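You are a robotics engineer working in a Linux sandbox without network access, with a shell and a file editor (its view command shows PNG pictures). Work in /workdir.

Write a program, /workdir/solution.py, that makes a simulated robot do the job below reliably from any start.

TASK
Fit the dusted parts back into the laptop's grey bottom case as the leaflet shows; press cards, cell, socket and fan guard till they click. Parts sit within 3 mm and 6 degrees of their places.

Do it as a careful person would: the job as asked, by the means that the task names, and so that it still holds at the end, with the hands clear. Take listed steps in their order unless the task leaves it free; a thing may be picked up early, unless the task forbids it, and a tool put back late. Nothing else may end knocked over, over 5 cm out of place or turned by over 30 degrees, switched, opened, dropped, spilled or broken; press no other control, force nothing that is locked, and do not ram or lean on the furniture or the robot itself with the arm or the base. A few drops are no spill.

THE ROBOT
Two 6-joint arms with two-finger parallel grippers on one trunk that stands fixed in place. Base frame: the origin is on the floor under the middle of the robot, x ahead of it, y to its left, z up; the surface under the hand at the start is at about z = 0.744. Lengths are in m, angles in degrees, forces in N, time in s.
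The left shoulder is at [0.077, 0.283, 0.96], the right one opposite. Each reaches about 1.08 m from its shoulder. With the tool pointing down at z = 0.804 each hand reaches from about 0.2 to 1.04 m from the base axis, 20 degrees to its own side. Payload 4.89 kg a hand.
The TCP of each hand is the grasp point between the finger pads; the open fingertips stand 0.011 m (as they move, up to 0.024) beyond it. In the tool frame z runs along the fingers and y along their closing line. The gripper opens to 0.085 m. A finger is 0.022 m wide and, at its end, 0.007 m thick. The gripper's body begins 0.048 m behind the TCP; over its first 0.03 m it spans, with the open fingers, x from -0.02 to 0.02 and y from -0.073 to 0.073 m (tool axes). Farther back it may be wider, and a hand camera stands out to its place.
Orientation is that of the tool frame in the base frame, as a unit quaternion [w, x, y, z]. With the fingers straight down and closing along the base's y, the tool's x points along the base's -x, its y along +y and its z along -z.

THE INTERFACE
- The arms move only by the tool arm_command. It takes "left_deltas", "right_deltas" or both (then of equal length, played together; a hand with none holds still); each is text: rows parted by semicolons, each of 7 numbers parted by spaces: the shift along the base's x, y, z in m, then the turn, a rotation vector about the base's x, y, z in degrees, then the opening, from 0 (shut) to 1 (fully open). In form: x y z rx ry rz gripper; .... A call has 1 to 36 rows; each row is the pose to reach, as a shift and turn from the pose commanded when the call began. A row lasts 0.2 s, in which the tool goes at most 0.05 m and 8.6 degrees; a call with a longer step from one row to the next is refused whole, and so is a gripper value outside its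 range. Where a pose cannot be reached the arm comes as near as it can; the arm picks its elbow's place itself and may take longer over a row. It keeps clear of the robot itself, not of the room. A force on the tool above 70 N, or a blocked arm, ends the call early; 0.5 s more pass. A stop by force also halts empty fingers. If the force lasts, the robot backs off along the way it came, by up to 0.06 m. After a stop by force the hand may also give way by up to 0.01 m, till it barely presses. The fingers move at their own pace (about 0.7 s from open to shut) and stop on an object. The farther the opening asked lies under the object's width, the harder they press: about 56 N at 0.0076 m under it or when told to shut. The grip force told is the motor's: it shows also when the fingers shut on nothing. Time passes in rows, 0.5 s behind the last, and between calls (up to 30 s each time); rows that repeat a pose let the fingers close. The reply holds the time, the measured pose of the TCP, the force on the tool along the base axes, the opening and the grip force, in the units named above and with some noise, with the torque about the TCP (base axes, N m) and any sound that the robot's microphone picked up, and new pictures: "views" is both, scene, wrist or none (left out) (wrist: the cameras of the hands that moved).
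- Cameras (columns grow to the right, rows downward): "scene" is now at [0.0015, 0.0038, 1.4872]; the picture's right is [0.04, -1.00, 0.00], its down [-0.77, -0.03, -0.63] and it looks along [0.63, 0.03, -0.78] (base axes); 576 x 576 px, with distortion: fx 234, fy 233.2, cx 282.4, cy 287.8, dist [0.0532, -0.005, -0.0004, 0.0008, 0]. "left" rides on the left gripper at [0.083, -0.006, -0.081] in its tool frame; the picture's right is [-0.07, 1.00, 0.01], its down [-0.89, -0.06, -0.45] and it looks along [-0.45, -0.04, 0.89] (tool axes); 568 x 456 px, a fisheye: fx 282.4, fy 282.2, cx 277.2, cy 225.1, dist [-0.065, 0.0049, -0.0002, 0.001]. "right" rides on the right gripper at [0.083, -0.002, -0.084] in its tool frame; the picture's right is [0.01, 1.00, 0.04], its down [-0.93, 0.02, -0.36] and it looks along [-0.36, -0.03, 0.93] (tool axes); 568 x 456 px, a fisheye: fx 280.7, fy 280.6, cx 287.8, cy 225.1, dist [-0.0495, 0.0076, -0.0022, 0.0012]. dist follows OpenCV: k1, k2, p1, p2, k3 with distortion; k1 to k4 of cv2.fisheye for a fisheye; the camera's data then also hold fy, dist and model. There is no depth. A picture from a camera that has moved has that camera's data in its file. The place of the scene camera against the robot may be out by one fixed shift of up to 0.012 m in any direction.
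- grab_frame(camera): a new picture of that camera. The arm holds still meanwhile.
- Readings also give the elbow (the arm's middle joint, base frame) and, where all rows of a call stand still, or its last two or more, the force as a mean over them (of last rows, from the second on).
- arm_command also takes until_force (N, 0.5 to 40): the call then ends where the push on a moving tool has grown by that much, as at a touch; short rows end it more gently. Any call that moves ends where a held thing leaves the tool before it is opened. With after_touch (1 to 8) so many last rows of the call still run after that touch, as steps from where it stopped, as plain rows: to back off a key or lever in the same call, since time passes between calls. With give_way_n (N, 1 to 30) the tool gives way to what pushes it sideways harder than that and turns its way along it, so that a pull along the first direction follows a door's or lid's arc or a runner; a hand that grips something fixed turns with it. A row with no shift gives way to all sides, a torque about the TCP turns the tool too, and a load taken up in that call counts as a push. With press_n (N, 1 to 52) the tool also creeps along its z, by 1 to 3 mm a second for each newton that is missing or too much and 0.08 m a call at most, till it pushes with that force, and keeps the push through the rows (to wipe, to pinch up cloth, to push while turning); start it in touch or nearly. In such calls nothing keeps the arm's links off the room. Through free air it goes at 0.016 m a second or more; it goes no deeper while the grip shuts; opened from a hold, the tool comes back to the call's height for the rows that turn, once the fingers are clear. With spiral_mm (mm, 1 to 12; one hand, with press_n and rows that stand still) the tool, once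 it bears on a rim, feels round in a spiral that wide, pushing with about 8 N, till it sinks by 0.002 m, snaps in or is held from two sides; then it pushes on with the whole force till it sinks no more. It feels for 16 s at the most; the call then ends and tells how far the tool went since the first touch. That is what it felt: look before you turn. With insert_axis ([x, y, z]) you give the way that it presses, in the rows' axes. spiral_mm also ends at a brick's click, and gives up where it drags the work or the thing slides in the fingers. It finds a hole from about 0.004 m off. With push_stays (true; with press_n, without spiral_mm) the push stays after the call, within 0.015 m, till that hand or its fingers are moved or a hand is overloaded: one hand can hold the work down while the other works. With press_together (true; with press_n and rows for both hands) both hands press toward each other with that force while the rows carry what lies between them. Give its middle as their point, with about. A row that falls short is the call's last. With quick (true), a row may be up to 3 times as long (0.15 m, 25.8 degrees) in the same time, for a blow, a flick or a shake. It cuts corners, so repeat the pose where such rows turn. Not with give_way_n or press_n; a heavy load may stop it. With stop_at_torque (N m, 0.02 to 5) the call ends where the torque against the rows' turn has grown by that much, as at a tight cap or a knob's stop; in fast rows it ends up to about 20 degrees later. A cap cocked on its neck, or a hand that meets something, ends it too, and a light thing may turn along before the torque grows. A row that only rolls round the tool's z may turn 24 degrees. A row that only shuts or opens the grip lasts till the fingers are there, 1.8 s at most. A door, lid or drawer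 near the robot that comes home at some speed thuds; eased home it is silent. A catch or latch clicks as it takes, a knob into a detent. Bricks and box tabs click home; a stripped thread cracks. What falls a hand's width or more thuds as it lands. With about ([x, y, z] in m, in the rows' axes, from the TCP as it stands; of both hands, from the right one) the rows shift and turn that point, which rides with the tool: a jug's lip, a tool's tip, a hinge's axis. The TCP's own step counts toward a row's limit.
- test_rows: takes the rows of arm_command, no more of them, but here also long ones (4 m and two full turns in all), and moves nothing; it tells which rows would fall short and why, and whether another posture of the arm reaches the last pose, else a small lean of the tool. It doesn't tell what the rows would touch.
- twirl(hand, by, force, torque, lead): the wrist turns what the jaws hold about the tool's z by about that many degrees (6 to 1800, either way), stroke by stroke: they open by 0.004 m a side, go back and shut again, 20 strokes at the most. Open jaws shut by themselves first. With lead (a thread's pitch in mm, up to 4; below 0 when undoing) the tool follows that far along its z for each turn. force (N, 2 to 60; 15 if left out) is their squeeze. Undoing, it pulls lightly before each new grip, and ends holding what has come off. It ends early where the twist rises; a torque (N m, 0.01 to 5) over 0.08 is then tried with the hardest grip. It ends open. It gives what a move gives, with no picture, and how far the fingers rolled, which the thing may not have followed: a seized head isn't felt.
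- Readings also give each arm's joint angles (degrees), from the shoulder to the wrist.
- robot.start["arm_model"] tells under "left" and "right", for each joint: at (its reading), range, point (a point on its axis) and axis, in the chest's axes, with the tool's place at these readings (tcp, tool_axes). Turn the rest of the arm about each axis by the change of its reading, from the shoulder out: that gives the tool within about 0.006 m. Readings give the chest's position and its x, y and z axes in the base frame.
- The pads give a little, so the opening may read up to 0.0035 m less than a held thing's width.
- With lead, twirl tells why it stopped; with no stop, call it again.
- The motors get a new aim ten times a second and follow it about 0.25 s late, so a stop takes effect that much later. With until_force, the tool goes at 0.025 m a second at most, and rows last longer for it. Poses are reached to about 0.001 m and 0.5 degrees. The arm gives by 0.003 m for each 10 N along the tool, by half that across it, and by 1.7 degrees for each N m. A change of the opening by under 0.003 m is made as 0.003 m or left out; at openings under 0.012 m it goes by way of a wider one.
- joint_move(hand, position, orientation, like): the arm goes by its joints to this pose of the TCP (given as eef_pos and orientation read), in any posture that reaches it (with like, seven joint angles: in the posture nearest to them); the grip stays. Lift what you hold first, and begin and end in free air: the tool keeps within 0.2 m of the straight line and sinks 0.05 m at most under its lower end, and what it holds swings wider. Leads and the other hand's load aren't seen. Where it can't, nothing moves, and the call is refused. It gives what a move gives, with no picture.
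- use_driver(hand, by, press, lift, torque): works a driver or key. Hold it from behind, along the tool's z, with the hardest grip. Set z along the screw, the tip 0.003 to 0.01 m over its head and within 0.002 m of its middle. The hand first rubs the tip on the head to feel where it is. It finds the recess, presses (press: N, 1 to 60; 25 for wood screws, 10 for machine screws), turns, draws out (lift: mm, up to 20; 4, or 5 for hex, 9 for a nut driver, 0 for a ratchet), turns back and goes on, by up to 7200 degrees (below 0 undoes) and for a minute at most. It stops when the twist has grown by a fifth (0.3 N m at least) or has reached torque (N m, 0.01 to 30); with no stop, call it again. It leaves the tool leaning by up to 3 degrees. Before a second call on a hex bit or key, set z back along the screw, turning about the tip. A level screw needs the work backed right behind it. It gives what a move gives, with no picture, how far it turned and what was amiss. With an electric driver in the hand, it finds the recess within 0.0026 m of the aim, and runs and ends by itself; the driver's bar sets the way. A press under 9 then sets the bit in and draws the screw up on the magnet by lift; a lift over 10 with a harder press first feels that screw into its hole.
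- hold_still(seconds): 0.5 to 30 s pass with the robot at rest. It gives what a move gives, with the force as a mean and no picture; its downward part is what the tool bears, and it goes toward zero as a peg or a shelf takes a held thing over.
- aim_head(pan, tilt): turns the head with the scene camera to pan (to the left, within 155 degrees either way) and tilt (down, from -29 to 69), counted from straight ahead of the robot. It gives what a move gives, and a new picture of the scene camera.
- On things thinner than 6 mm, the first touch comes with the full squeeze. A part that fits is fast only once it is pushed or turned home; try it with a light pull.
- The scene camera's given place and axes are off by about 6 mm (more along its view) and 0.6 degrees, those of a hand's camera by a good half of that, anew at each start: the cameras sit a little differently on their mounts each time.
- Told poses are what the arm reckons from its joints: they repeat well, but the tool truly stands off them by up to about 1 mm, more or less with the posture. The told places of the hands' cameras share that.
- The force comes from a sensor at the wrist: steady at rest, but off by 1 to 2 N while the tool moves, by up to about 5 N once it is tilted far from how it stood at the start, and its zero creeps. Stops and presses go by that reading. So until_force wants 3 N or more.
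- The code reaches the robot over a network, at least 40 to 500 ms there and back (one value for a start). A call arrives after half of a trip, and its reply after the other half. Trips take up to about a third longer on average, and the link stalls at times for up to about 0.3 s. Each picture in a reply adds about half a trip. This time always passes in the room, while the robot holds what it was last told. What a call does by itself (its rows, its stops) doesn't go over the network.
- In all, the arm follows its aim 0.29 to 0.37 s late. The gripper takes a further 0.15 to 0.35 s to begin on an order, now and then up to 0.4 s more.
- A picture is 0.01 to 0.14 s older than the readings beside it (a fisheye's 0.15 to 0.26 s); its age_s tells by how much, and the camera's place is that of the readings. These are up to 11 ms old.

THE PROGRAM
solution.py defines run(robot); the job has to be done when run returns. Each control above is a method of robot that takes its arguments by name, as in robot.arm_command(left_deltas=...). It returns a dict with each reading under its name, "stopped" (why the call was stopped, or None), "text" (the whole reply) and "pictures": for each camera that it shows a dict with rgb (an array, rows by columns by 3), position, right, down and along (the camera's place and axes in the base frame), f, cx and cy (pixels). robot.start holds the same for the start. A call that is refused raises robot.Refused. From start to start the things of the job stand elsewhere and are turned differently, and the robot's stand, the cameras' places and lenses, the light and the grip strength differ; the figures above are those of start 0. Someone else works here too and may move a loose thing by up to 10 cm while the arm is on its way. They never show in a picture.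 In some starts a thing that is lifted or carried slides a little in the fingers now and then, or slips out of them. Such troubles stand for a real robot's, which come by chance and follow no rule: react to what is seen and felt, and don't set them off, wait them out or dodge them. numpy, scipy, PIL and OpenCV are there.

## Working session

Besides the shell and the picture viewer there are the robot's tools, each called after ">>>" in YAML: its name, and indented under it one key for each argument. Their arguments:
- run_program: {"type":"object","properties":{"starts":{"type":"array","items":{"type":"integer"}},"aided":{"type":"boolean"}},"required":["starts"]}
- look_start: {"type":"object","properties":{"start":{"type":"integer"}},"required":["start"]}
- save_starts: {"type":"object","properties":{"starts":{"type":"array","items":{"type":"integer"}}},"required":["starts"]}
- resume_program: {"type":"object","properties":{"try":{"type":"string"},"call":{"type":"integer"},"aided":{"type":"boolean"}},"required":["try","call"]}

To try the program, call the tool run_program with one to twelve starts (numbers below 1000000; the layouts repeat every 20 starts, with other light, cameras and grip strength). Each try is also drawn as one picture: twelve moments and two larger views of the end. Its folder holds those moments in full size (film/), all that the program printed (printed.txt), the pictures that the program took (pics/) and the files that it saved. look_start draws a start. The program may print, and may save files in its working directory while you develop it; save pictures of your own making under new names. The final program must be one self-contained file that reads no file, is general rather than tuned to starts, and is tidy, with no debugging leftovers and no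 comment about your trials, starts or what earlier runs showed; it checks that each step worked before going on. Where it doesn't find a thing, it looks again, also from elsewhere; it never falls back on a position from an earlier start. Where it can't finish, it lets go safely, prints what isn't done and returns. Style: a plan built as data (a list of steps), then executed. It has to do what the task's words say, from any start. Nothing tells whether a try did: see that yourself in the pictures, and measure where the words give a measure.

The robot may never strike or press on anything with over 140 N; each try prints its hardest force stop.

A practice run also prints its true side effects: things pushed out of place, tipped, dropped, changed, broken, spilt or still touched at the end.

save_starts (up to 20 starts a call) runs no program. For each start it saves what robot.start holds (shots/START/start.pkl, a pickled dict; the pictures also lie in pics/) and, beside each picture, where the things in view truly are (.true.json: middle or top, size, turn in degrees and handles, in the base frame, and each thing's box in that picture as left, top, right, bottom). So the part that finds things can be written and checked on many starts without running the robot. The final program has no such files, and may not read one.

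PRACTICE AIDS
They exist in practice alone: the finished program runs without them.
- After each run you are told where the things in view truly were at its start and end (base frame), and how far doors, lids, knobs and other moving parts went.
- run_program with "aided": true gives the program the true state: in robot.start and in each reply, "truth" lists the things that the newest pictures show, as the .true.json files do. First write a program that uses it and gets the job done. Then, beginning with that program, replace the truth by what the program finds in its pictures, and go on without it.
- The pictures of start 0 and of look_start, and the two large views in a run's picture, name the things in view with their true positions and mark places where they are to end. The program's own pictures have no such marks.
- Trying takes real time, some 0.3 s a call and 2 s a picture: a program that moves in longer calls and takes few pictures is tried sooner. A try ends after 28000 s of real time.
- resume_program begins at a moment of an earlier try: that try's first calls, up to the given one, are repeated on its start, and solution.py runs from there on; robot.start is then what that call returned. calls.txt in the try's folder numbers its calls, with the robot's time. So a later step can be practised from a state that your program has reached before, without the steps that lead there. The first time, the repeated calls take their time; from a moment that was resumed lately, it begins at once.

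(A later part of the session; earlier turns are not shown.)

```bash
cd /workdir; ls; ls src dev runs | head -150; wc -l src/*.py
```

```text
dev
lst.py
pics
runs
shots
solution.py
src
start0
v
dev:
ba.py
base0.py
c11.pkl
c11b.pkl
c4.py
cal4.pkl
cal7.pkl
cat.sh
cells.pkl
drop.py
dry.py
ed.py
ex1.py
ex2.py
ex3.py
ex4.py
ex5.py
ex6.py
ex7.py
ex8.py
ex9.py
full.py
lg.py
lib.py
m1.py
m11.pkl
m2.py
m3.py
map7.pkl
mk.sh
mv.py
mv.sh
ov.py
reach.py
rec.py
res.sh
sc.py
sfm.py
sfm2.py
sfm2b.py
sfm3.py
show.py
src_v1
t1.py
t10.py
t11.py
t12.py
t13.py
t14.py
t15.py
t16.py
t17.py
t18.py
t19.py
t2.py
t20.py
t21.py
t22.py
t23.py
t24.py
t25.py
t26.py
t27.py
t28.py
t29.py
t3.py
t30.py
t31.py
t4.py
t5.py
t6.py
t7.py
t8.py
t9.py
vt.py
x.py
z.py

runs:
002_start1
004_start0
005_start0
006_start4
007_start7
008_start7
009_start4
010_start11
011_start21
011_start25
011_start32
012_start4
013_start4
014_start4
015_start4
016_start4
017_start1
017_start5
018_start4
019_start4
020_start4
021_start4
022_start1
022_start5
023_start1
023_start2
023_start3
023_start6
023_start8
023_start9
024_start1
024_start2
024_start9
025_start10
025_start13
025_start14
025_start16
025_start2
025_start7
026_start10
027_start10
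028_start0
028_start11
028_start12
028_start15
028_start16
028_start17
028_start18
028_start19
028_start3
028_start44
028_start6
029_start18
030_start19
031_start19
032_start19
033_start19
034_start60
034_start63
034_start66
034_start72
034_start76
034_start77
034_start78
034_start79
035_start63
036_start63
037_start63

src:
   93 src/p1_geom.py
  141 src/p2_model.py
   89 src/p2x_grip.py
  130 src/p3_parts.py
  290 src/p4_vision.py
  125 src/p5_arm.py
   42 src/p6_plan.py
  554 src/p7_job.py
 1464 total
```

```bash
cd /workdir/src; cat p1_geom.py p2_model.py p2x_grip.py
```

```text
"""Fits the parts of a stripped laptop back into its bottom case.

Every part is described as a few coloured solids. The hand cameras find a part by these colours and
measure its pose by these edges. PLAN lists the leaflet's steps; Job carries them out and checks each.
Lengths are in millimetres, angles in degrees, poses are 4 x 4 matrices.
"""
import copy
import itertools
from collections import namedtuple
from dataclasses import dataclass
from functools import cached_property, lru_cache

import cv2
import numpy as np
from scipy.optimize import least_squares
from scipy.spatial.transform import Rotation


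# ---------------------------------------------------------------------------------------- geometry

def frame(x=0.0, y=0.0, z=0.0, yaw=0.0, pitch=0.0, roll=0.0):
    angles = np.radians([yaw, pitch, roll])
    (cy, cp, cr), (sy, sp, sr) = np.cos(angles), np.sin(angles)
    return np.array([[cy * cp, cy * sp * sr - sy * cr, cy * sp * cr + sy * sr, x],
                     [sy * cp, sy * sp * sr + cy * cr, sy * sp * cr - cy * sr, y],
                     [-sp, cp * sr, cp * cr, z], [0, 0, 0, 1]])


def nudge(change):
    """The poses for six-vectors of a shift and a rotation vector."""
    change = np.array(change, float)
    pose = np.zeros(change.shape[:-1] + (4, 4))
    pose[..., :3, :3] = Rotation.from_rotvec(change[..., 3:], degrees=True).as_matrix()
    pose[..., :3, 3] = change[..., :3]
    pose[..., 3, 3] = 1
    return pose


def offset(origin, pose):
    """The six-vector that leads from one pose to another, in the axes of the first."""
    step = inv(origin) @ pose
    return np.r_[step[:3, 3], Rotation.from_matrix(step[:3, :3]).as_rotvec(degrees=True)]


def apply(pose, points):
    return np.asarray(points) @ np.swapaxes(pose[..., :3, :3], -1, -2) + (
        pose[:3, 3] if pose.ndim == 2 else pose[:, None, :3, 3])


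def raised(pose, height):
    return frame(z=height) @ pose


def yaw_of(pose):
    return np.degrees(np.arctan2(-pose[0, 1], pose[1, 1]))


def tilt_of(pose):
    return np.degrees(np.arccos(min(1.0, abs(pose[2, 2]))))


def levelled(pose):
    return frame(*pose[:3, 3], yaw_of(pose))


def corners(middle, width, depth):
    return middle + np.array([(-1, -1, 0), (1, -1, 0), (1, 1, 0), (-1, 1, 0)]) * (width / 2, depth / 2, 0)


def ring(radius, count):
    return [(radius * np.cos(angle), radius * np.sin(angle)) for angle in np.arange(count) * 2 * np.pi / count]


def wrap(angle):
    return (angle + 180) % 360 - 180


def norm(vectors):
    return np.linalg.norm(vectors, axis=-1)


def unit(vectors):
    return vectors / (norm(vectors)[..., None] + 1e-12)


def cheapest(options):
    return min(options, key=lambda option: option[0])[1]


inv = np.linalg.inv
DOWN = frame(pitch=180)


# ------------------------------------------------------------------------------------------ shapes

COLOURS = {
    "any": (np.nan,) * 3, "black": (36, 36, 36), "dark": (62, 62, 62), "grey": (120, 120, 122),
    "steel": (165, 165, 165), "light": (185, 185, 185), "white": (220, 220, 215),
    "green": (58, 105, 58), "blue": (65, 110, 180), "red": (190, 60, 75), "gold": (200, 165, 85),
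    "yellow": (215, 170, 45), "copper": (195, 130, 70), "tray": (85, 125, 170),
}
NAMES = list(COLOURS)
BARE_TRAY = NAMES.index("tray")
RGB = np.array(list(COLOURS.values()), np.float32)
FLANK_SHADE = np.array([0.85 if name in ("steel", "gold", "copper") else 0.5 for name in NAMES])


@dataclass
class Solid:
    """An upright prism over a convex outline that runs anticlockwise."""
    outline: np.ndarray
    bottom: float
    top: float
    colour: str
    sharp: bool = True


def prism(outline, z, colour, sharp=True):
    """z is (bottom, top), or one height for a flat mark."""
    bottom, top = z if np.ndim(z) else (z, z)
    return [Solid(np.array(outline, float), bottom, top, colour, sharp)]


def box(x, y, width, depth, z, colour, sharp=True):
    """Boxes at every pairing of the x and y given."""
    rim = corners(0, width, depth)[:, :2]
    return [prism(rim + at, z, colour, sharp)[0] for at in itertools.product(np.ravel(x), np.ravel(y))]


def disc(x, y, diameter, z, colour, sharp=True):
    count = int(np.clip(diameter * 1.2, 8, 32))
    rim = np.array(ring(diameter / 2 / np.cos(np.pi / count), count))
    return [prism(rim + at, z, colour, sharp)[0] for at in itertools.product(np.ravel(x), np.ravel(y))]


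def bar(start, end, width, z, colour):
    start, end = np.array(start, float), np.array(end, float)
    side = unit(end - start)[::-1] * (-width / 2, width / 2)
    return prism([start - side, end - side, end + side, start + side], z, colour)


def brackets(x, y, width, depth, leg, z, colour, wall=2.0):
    """Four corner brackets round a part of this width and depth."""
    width, depth, sides = width + 0.8, depth + 0.8, np.array([-0.5, 0.5])
    return (box(x + sides * (width + wall), y + sides * (depth + wall - leg), wall, leg + wall, z, colour, False)
            + box(x + sides * (width - leg), y + sides * (depth + wall), leg, wall, z, colour, False))


class Shape:
    """A rigid thing made of solids, with its origin under its middle. It looks the same from above in folds turns."""

    def __init__(self, name, *groups, folds=1):
        self.name, self.folds = name, folds
        self.solids = [solid for group in groups for solid in group]
        self.colour = np.array([NAMES.index(solid.colour) for solid in self.solids])
        self.top = np.array([solid.top + 1e-3 * (n + 1) for n, solid in enumerate(self.solids)])
        rims = np.vstack([solid.outline for solid in self.solids])
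        self.low, self.high = rims.min(0), rims.max(0)
        self.radius = norm(rims).max()
        self.height = self.top.max()
        self.hull = np.array(list(itertools.product(*zip((*self.low, 0), (*self.high, self.height)))))
        self.extent = np.hypot(self.radius, max(self.height, *(-solid.bottom for solid in self.solids)))
        planes, self.first_plane, edges = [], [], []
        spacing = np.clip(self.radius / 18, 1.5, 4.5)
        for n, solid in enumerate(self.solids):
            self.first_plane.append(len(planes))
            planes += [(0, 0, 1, self.top[n]), (0, 0, -1, -solid.bottom)]
            for start, end in zip(solid.outline, np.roll(solid.outline, -1, 0)):
                way = unit(end - start)
                planes.append((way[1], -way[0], 0, way[1] * start[0] - way[0] * start[1]))
                count = max(1, round(norm(end - start) / spacing))
                edges += [(*(start + (end - start) * (k + 0.5) / count), solid.top, *way, 0, n)
                          for k in range(count) if solid.sharp]
        self.planes = np.array(planes, np.float32)
        edges = np.reshape(edges, (-1, 7))
        self.edge_points, self.edge_ways, self.edge_solid = edges[:, :3], edges[:, 3:6], edges[:, 6].astype(int)

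    def cast(self, eye, points):
        """For rays from the eye through the points: how far they get, and the solid they meet (or -1)."""
        slope = self.planes[:, :3] @ np.float32(unit(points - eye)).T + np.float32(1e-12)
        cross = np.float32(self.planes[:, 3] - self.planes[:, :3] @ eye)[:, None] / slope
        spans = list(zip(self.first_plane, self.first_plane[1:] + [len(slope)]))
        entries, exits = np.where(slope < 0, cross, 0), np.where(slope > 0, cross, np.inf)
        enter = np.array([entries[a:b].max(0) for a, b in spans])
        leave = np.array([exits[a:b].min(0) for a, b in spans])
        enter[enter > leave] = np.inf
        depth = enter.min(0)
        return depth, np.where(np.isfinite(depth), enter.argmin(0), -1)

    def edges_seen(self, eye, among):
        """The edge samples that show from the eye, and the change of colour across each (NaN: unknown)."""
        points, solids = self.edge_points[among], self.edge_solid[among]
        across = unit(np.cross(points - eye, self.edge_ways[among]))
        shows, shades, colours = False, [], []
        for side in (-0.35, 0.35):
            depth, solid = self.cast(eye, points + side * across)
            depth = np.where(solid < 0, 0, depth)
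            shows = shows | ((solid == solids) & (abs(depth - norm(points - eye)) < 1.5))
            flank = eye[2] + depth * unit(points + side * across - eye)[:, 2] < self.top[solid] - 0.02
            colours.append(np.where(solid < 0, 0, self.colour[solid]))
            shades.append(RGB[colours[-1]] * np.where(flank, FLANK_SHADE[colours[-1]], 1)[:, None])
        change = shades[1] - shades[0]
        shows &= ~(norm(change) < 5) & (colours[0] + colours[1] > 0)
        return among[shows], across[shows], change[shows]

    @cached_property
    def outline(self):
        """A few plain edge samples of the view from above."""
        among, _, change = self.edges_seen(np.array([0, 0, 30 * self.radius]), np.arange(len(self.edge_solid)))
        among = among[~(norm(change) < 60)]
        return np.random.default_rng(0).permutation(among)[:int(40 + self.radius)]

    @cached_property
    def patches(self):
        """Points on the upper faces and their colours; small patches get more than their share."""
        rng = np.random.default_rng(0)
        eye = np.array([0, 0, 30 * self.radius])
        aims = np.c_[rng.uniform(self.low, self.high, (3000, 2)), np.zeros(3000)]
        depth, solid = self.cast(eye, aims)
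        colour = np.where(solid < 0, 0, self.colour[solid])
        for shift in ((0.8, 0.8, 0), (-0.8, -0.8, 0)):
            beside = self.cast(eye, aims + shift)[1]
            colour[(beside < 0) | (self.colour[beside] != colour)] = 0
        chosen = np.concatenate([np.flatnonzero(colour == c)[:round(np.sqrt((colour == c).mean()) * (25 + self.radius / 2))]
                                 for c in range(1, len(NAMES))])
        return eye + depth[chosen, None] * unit(aims[chosen] - eye), colour[chosen]

    @cached_property
    def surround(self):
        """Points on a ring just outside the shape."""
        rim = corners((*(self.low + self.high) / 2, 0), *self.high - self.low + 9)
        return np.linspace(rim, np.roll(rim, 1, 0), 5, endpoint=False).reshape(-1, 3)


# ------------------------------------------------------------------------------------------- grips

WIDE = 85.0
FINGER_WIDTH = 22.0
FINGER_GAP = 6.0        # how much wider than a part the fingers open to take it
RELEASE_GAP = 4.0       # and to let go of it
EDGE_LEAN = 24          # the fingers' ends are bevelled, so thin edges are taken with a corner of the pads


def fingertip(opening):
    """How far the fingertips stand beyond the TCP."""
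    return np.sqrt(57.5 ** 2 - (opening / 2 - 5.5) ** 2) - 33


def gripper_shape(opening):
    """What the fingers hide, in the tool frame."""
    tip, sides = fingertip(opening), np.array([-1, 1])
    return Shape("gripper", box(0, sides * (opening / 2 + 7.5), 24, 16, (tip - 45, tip + 1), "any", False),
                 box(0, sides * (opening / 2 + 19), 42, 42, (-75, tip - 38), "any", False),
                 box(0, 0, 44, 120, (-75, -38), "any", False))


@lru_cache
def hand_room(width, gap):
    """Points round the room that the hand needs to open by a gap from this width, in the tool frame."""
    across = np.linspace(-FINGER_WIDTH / 2, FINGER_WIDTH / 2, 10)
    points = [*itertools.product((-20, 20), np.linspace(-1, 1, 12) * (width / 2 + 30), [fingertip(width) - 38]),
              *itertools.product((-52, 52), (-30, 0, 30), (-78, -110))]
    for out in np.arange(1.2, 14 + gap / 2, 2.2):
        end = fingertip(width) - 4 * (out > 7.1 + gap / 2)
        rim = [(x, end) for x in across] + [(x, end - up) for x in across[[0, -1]] for up in range(3, 19, 3)]
        points += [(x, side * (width / 2 + out), z) for x, z in rim for side in (-1, 1)]
    return np.array(points)


@dataclass(frozen=True)
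class Grip:
    """Two faces of a part that the fingers can pinch, or a place to press on, in the part's axes."""
    at: tuple               # the middle between the faces' upper edges
    across: float           # the heading of the closing line
    width: float = 0.0
    bite: float = 0.0       # how far the fingertips go below the upper edges
    play: float = 0.0       # how far the fingers may go along the faces
    cost: float = 0.0
    lean: float = 0.0       # the lean that suits it best
    inset: float = 0.4      # where the middle lies under leaning fingers: 0 at their lowest corner, 1 where they leave it

    def depth(self, lean):
        """How far the fingers' lowest corner goes below the upper edges."""
        return self.bite + min(FINGER_WIDTH / 2 * np.sin(np.radians(abs(lean))), self.bite / 4)

    def spare_depth(self, lean):
        """How much higher the fingers may stop and still hold."""
        return self.depth(lean) - np.interp(abs(lean), (16, 22), (2.5, 1.2))

    def tool(self, lean=0, slide=0.0, cant=0):
        """The tool's pose. It leans about the closing line, slides along the faces and cants across them."""
        angle, depth = np.radians(abs(lean)), self.depth(lean)
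        along, rise = FINGER_WIDTH / 2 * np.cos(angle), FINGER_WIDTH / 2 * np.sin(angle)
        overhang = max(0.0, along - self.inset * depth / (np.tan(angle) + 1e-9))
        return (frame(*self.at, self.across - 90, 0, cant) @ frame(slide + np.sign(lean) * overhang, 0, rise - depth, 0, -lean)
                @ DOWN @ frame(z=-fingertip(self.width)))


def by_edges(width, depth, top, costs=(0, 0)):
    """The two grips on a thin plate."""
    return (Grip((0, 0, top), 0, width, 3.1, depth / 4, costs[0], EDGE_LEAN),
            Grip((0, 0, top), 90, depth, 3.1, width / 4, costs[1], EDGE_LEAN))


def on_top(top, opening=0.0):
    return Grip((0, 0, top), 0, opening), Grip((0, 0, top), 90, opening)


class Part(Shape):
    """A shape to be handled.

    press tells where to push it till it clicks. mark holds points of a light patch on the one side that
    tells its like turns apart. fallen holds the shapes that it shows when it lies on another face; each
    of these comes nearer to upright when it is rolled about its x by roll. least is the score from which
    it counts as seen, if it also passes its test.
    """

    def __init__(self, name, *groups, grips, folds=1, press=(), mark=None, fallen=(), roll=0, least=0.44, test=None):
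        super().__init__(name, *groups, folds=folds)
        self.grips, self.press, self.mark, self.fallen, self.roll = grips, press, mark, fallen, roll
        self.least, self.test = least, test
```

```bash
cd /workdir/src; cat p3_parts.py
```

```text
# ------------------------------------------------------------------------------------------- parts

def pins(places, z):
    return [solid for x, y in places for solid in disc(x, y, 8.9, (0, z), "light") + disc(x, y, 3, (z, 8), "gold", False)]


def eyelets(places):
    return [solid for x, y in places for solid in disc(x, y, 9, 1.6, "gold") + disc(x, y, 4.3, 1.6, "any")]


def card_slot(x, y, width, depth):
    return (box(x, y, width - 4.4, depth - 6.3, (1.6, 3.6), "dark")
            + box(x, y - depth / 2 - 2.3, width - 10, 4, (1.6, 4.2), "white")
            + brackets(x, y, width, depth, 5, (1.6, 6.2), "white"))


def card_back(name, width, depth, top, colour, least=0.44):
    return [Part(name + ", upside down", box(0, 0, width, depth, (0, top), colour),
                 box(0, 0, width - 5, depth - 7, (top, top + 0.6), "black", colour != "black"),
                 grips=by_edges(width, depth, top), folds=2, roll=108, least=least)]


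def block(name, width, depth, height, colour, *marks, least=0.56, **options):
    """A part that has fallen over and shows as a plain block."""
    grips = Grip((0, 0, height), 0, width, 5, play=7), Grip((0, 0, height), 90, depth, 5, play=7)
    return Part(name, box(0, 0, width, depth, (0, height), colour), *marks, grips=grips, roll=90, least=least, **options)


def roundness(pose, pictures):
    """How much faster the colour changes across the cell's rim than along it."""
    points = apply(pose, np.insert(np.vstack([ring(radius, 64) for radius in range(8, 13)]), 2, 3, 1))
    rims = [picture.tones(points).reshape(-1, 64, 3) for picture in pictures]
    return max(norm(np.diff(rim, axis=0)).mean() / (norm(np.diff(rim, axis=1)).mean() + 1e-4) for rim in rims)


def shows_plus(pose, pictures):
    """Whether the cell shows its plus sign: four dark spots on a ring near its middle."""
    for picture, middle in itertools.product(pictures, [(0, 0)] + ring(0.8, 6) + ring(1.6, 12)):
        points = apply(pose @ frame(*middle, 3), np.insert(ring(2.2, 24), 2, 0, 1))
        waves = abs(np.fft.rfft(picture.tones(points)[:, 0]))
        if waves[4] > max(0.33, 1.5 * waves[[2, 3, 5, 6]].max()):
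            return True
    return False


TABLE_TOP, TRAY_FLOOR, TRAY_RIM, FOAM_TOP = -10.5, -4.5, -1.5, 5.0      # over the case's floor
TRAY = Shape("tray", box(0, -42, 850, 340, 0, "tray"), box(0, 0, 330, 228, 0, "grey"))
CASE = Shape(
    "case", box(0, 0, 400, 252, TRAY_FLOOR, "tray", False), box(0, 0, 325.8, 223.8, (TRAY_FLOOR, 0), "grey"),
    box((-164, 164), 0, 2.2, 228, (TRAY_FLOOR, 7), "grey"), box(0, (-113, 113), 330, 2.2, (TRAY_FLOOR, 7), "grey"),
    box((-68, -43, 12, 52, 92), (15, 75), 9.8, 21.8, (0, 2.1), "light"), box(148, 36, 9.8, 21.8, (0, 2.1), "light"),
    box(-124, 98, 57.7, 11.7, (0, 1.1), "light"), box(range(-154, -92, 4), 109.5, 2.2, 3, 0.1, "black"),
    pins([(-75, 97), (99, 62), (-38, 1), (127, 12), (127, 60)], 2.1),
    box(-54, -17.5, 26, 5, (0, 4), "white"), box(50.5, -50, 5, 42, (0, 4), "black"))
FITTINGS = Shape(
    "fittings", box(0, -42, 850, 340, TRAY_FLOOR, "tray"), brackets(0, 0, 330, 228, 30, 3, "white", wall=4),
    box((-423, 423), -42, 5, 340, TRAY_RIM, "tray"), box(0, (-210, 126), 850, 5, TRAY_RIM, "tray"),
    *[brackets(*bay, 5, "grey") for bay in ((-124, 52, 54, 54, 10), (141, 93, 18, 14, 5), (-54, -49, 200, 54, 10),
                                            (105, -50, 100, 70, 10), (-112, -97, 56, 16, 5), (112, -99, 56, 16, 5))])

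HEAT_SINK = (-32, -30, 12.4)
MAINBOARD = Part(
    "mainboard", box(0, 0, 190, 110, (0, 1.6), "green"), eyelets([(-87, 47), (87, 12), (-50, -49)]),
    box(-55, 22, 35.9, 35.9, (1.6, 3.6), "white"), brackets(-55, 22, 35, 35, 7.5, (1.6, 7), "white"),
    disc(-55, (-4, 48), 6.7, (1.6, 7.6), "gold"), disc(-55, (-4, 48), 3, (7.6, 15), "steel", False),
    card_slot(22, 32, 68, 30), card_slot(22, -24, 68, 30), card_slot(-72, -32, 30, 27), card_slot(79, -24, 22, 42),
    disc(79, 37, 23, (1.6, 3.2), "dark"), brackets(79, 37, 20, 20, 4.5, (1.6, 6), "dark"),
    box(-32, -30, 18, 26, (1.6, 10), "dark", False), box(np.linspace(-40.4, -23.6, 7), -30, 1.2, 26, (10, 12.4), "steel"),
    grips=(Grip(HEAT_SINK, 90, 26, 7.5), Grip(HEAT_SINK, 0, 18, 5, cost=8)))
PROCESSOR = Part(
    "processor", box(0, 0, 35, 35, (0, 3), "green"), box(0, 0, 14.8, 10.9, (3, 3.8), "steel"),
    prism([(-17, -17), (-10.2, -17), (-17, -10.2)], 3.1, "yellow"), grips=by_edges(35, 35, 3),
    fallen=[Part("processor, upside down", box(0, 0, 35, 35, (0, 2.6), "green", False), box(0, 0, 33, 33, (2.6, 3.8), "yellow"),
                 grips=by_edges(35, 35, 2.6), folds=4, roll=108)])
FAN = Part(
    "fan", box(0, 0, 54, 54, (0, 9.5), "dark"), disc(0, 0, 47.5, 9.5, "black"),
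    disc(0, 0, 18.3, 9.5, "grey"), disc(0, 0, 13.7, 9.5, "light"), folds=4, mark=np.linspace((-20, 27, 6), (20, 27, 6), 21),
    grips=(Grip((0, 0, 9.5), 90, 54, 5.5, play=10), Grip((0, 0, 9.5), 0, 54, 5, play=10, cost=4)))
GUARD = Part(
    "fan guard", box(0, 0, 58, 58, (4, 5), "steel"), disc(0, 0, 33.3, 5, "any"), folds=4, press=on_top(5, 38), least=0.58,
    grips=(Grip((0, 0, 5), 90, 58, 5, play=10), Grip((0, 0, 5), 0, 58, 4.7, play=10, cost=4)))
PIPE_BENDS = [(-62.6, 25), (-1.5, 25), (8, 19.5), (16.3, 3.3), (25.5, -1), (56.3, -1)]
PIPE = Part(
    "heat pipe", box(-34.3, 25, 57.7, 13.9, (0, 10.4), "any", False),
    box(46.4, -1, 12.1, 61.8, (8.8, 9.8), "steel"), disc(46.4, (-27, 25), 4.5, 9.8, "any"),
    box(46.4, -1, 29.9, 29.9, (8.8, 10.4), "copper"),
    *[bar(start, end, 8, (10.4, 12.5), "copper") for start, end in zip(PIPE_BENDS, PIPE_BENDS[1:])],
    grips=(Grip((-22, 25, 10.4), 90, 14, 4.7, play=8), Grip((46.4, -1, 9.8), 90, 62, 5, play=4, cost=22)))
MEMORY = Part(
    "memory card", box(0, 0, 68, 30, (0, 2), "blue"), box(0, -13.45, 63, 3, 2, "gold"),
    box((-24, -9, 9, 24), 2, 11.3, 13.3, (2, 2.4), "black"), grips=by_edges(68, 30, 2, (8, 0)), press=on_top(2.4),
    fallen=card_back("memory card", 68, 30, 2, "blue"))
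CELL_GRIPS = [Grip((0, 0, 3), across, 20, 4.9, inset=0.12) for across in (0, 90)]
CELL = Part(
    "cell", disc(0, 0, 19.6, (0, 3), "steel"), folds=24, grips=CELL_GRIPS, press=on_top(3), least=0.4,
    test=lambda *view: roundness(*view) > 2.4 and shows_plus(*view),
    fallen=[Part("cell, upside down", disc(0, 0, 20, (0, 2), "steel"), folds=24, grips=CELL_GRIPS, roll=114, least=0.38,
                 test=lambda *view: roundness(*view) > 3.3 and not shows_plus(*view))])
FLASH = Part(
    "flash card", box(0, 0, 22, 42, (0, 2), "black"), box(0, -19.4, 18, 3, 2, "gold"), box(0, 8, 15, 17, (2, 3), "white"),
    grips=by_edges(22, 42, 2), press=on_top(3), fallen=card_back("flash card", 22, 42, 2, "black", 0.5))
WIRELESS = Part(
    "wireless card", box(0, 0, 30, 27, (0, 2), "red"), box(0, -12, 26, 3, 2, "gold"), box(0, 2, 22, 17, (2, 3), "steel"),
    grips=by_edges(30, 27, 2), press=on_top(3), fallen=card_back("wireless card", 30, 27, 2, "red"))
SOCKET = Part(
    "socket", box(-6, 0, 6, 13.9, (0, 12), "yellow"), box(3, 0, 12, 14, (0, 12), "steel"), press=on_top(12), least=0.54,
    grips=(Grip((0, 0, 12), 0, 18, 6, play=7), Grip((0, 0, 12), 90, 14, 6, play=7, cost=4)),
    fallen=[block("socket, on its left side", 18, 12, 14, "yellow", box(3, 1, 12, 10, 14, "steel")),
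            block("socket, on its right side", 18, 12, 14, "yellow", box(-3, 1, 12, 10, 14, "steel")),
            block("socket, on its back", 14, 12, 18, "yellow", box(0, 1, 14, 10, 18, "steel")),
            block("socket, on its front", 14, 12, 18, "yellow", folds=2),
            block("socket, upside down", 18, 14, 12, "yellow", folds=2)])
PORTS = Part(
    "port board", box(0, 0, 36, 62, (0, 1.6), "green"), eyelets([(-10, -24), (-10, 24)]),
    box(9, (-11, 11), 16.9, 13.9, (1.6, 9.1), "steel"),
    grips=(Grip((9, 0, 9.1), 90, 36, 5.5), Grip((9, 0, 9.1), 0, 17, 5, cost=5)))
DISK = Part(
    "disk", box(2.5, 0, 95, 69.8, (0, 7), "light"), box(-47.5, 0, 5, 69.8, (0, 7), "dark"),
    box(28.2, -19.9, 8, 8, 7, "dark"), box(0, 0, 3.7, 25.8, (7, 18.8), "blue"), grips=(Grip((0, 0, 18.8), 0, 4, 9.5),))
BATTERY = Part(
    "battery", box(0, 0, 199.6, 53.6, (0, 11.5), "black"), box(-48, -2, 80.2, 36.2, 12.2, "white"),
    box(0, 24.9, 24.1, 4.6, 12.2, "gold"), grips=(Grip((0, 0, 11.5), 90, 54, 6.5, play=24),))
SPEAKER = Part(
    "speaker", box(0, 0, 55.5, 15.5, (0, 10), "black"), box(0, 0, 30.1, 11.1, (10, 10.5), "grey"),
    disc((-22, 22), 0, 6.6, (10, 10.5), "blue"), folds=2,
    grips=(Grip((0, 0, 10), 0, 56, 5, play=7), Grip((0, 0, 10), 90, 16, 4.5, play=14, cost=8)),
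    fallen=[block("speaker, on its side", 56, 10.2, 15.6, "black", folds=2, mark=[(-22, 5.3, 8), (22, 5.3, 8)]),
            block("speaker, upside down", 56, 15.6, 10.5, "black", folds=2)])
```

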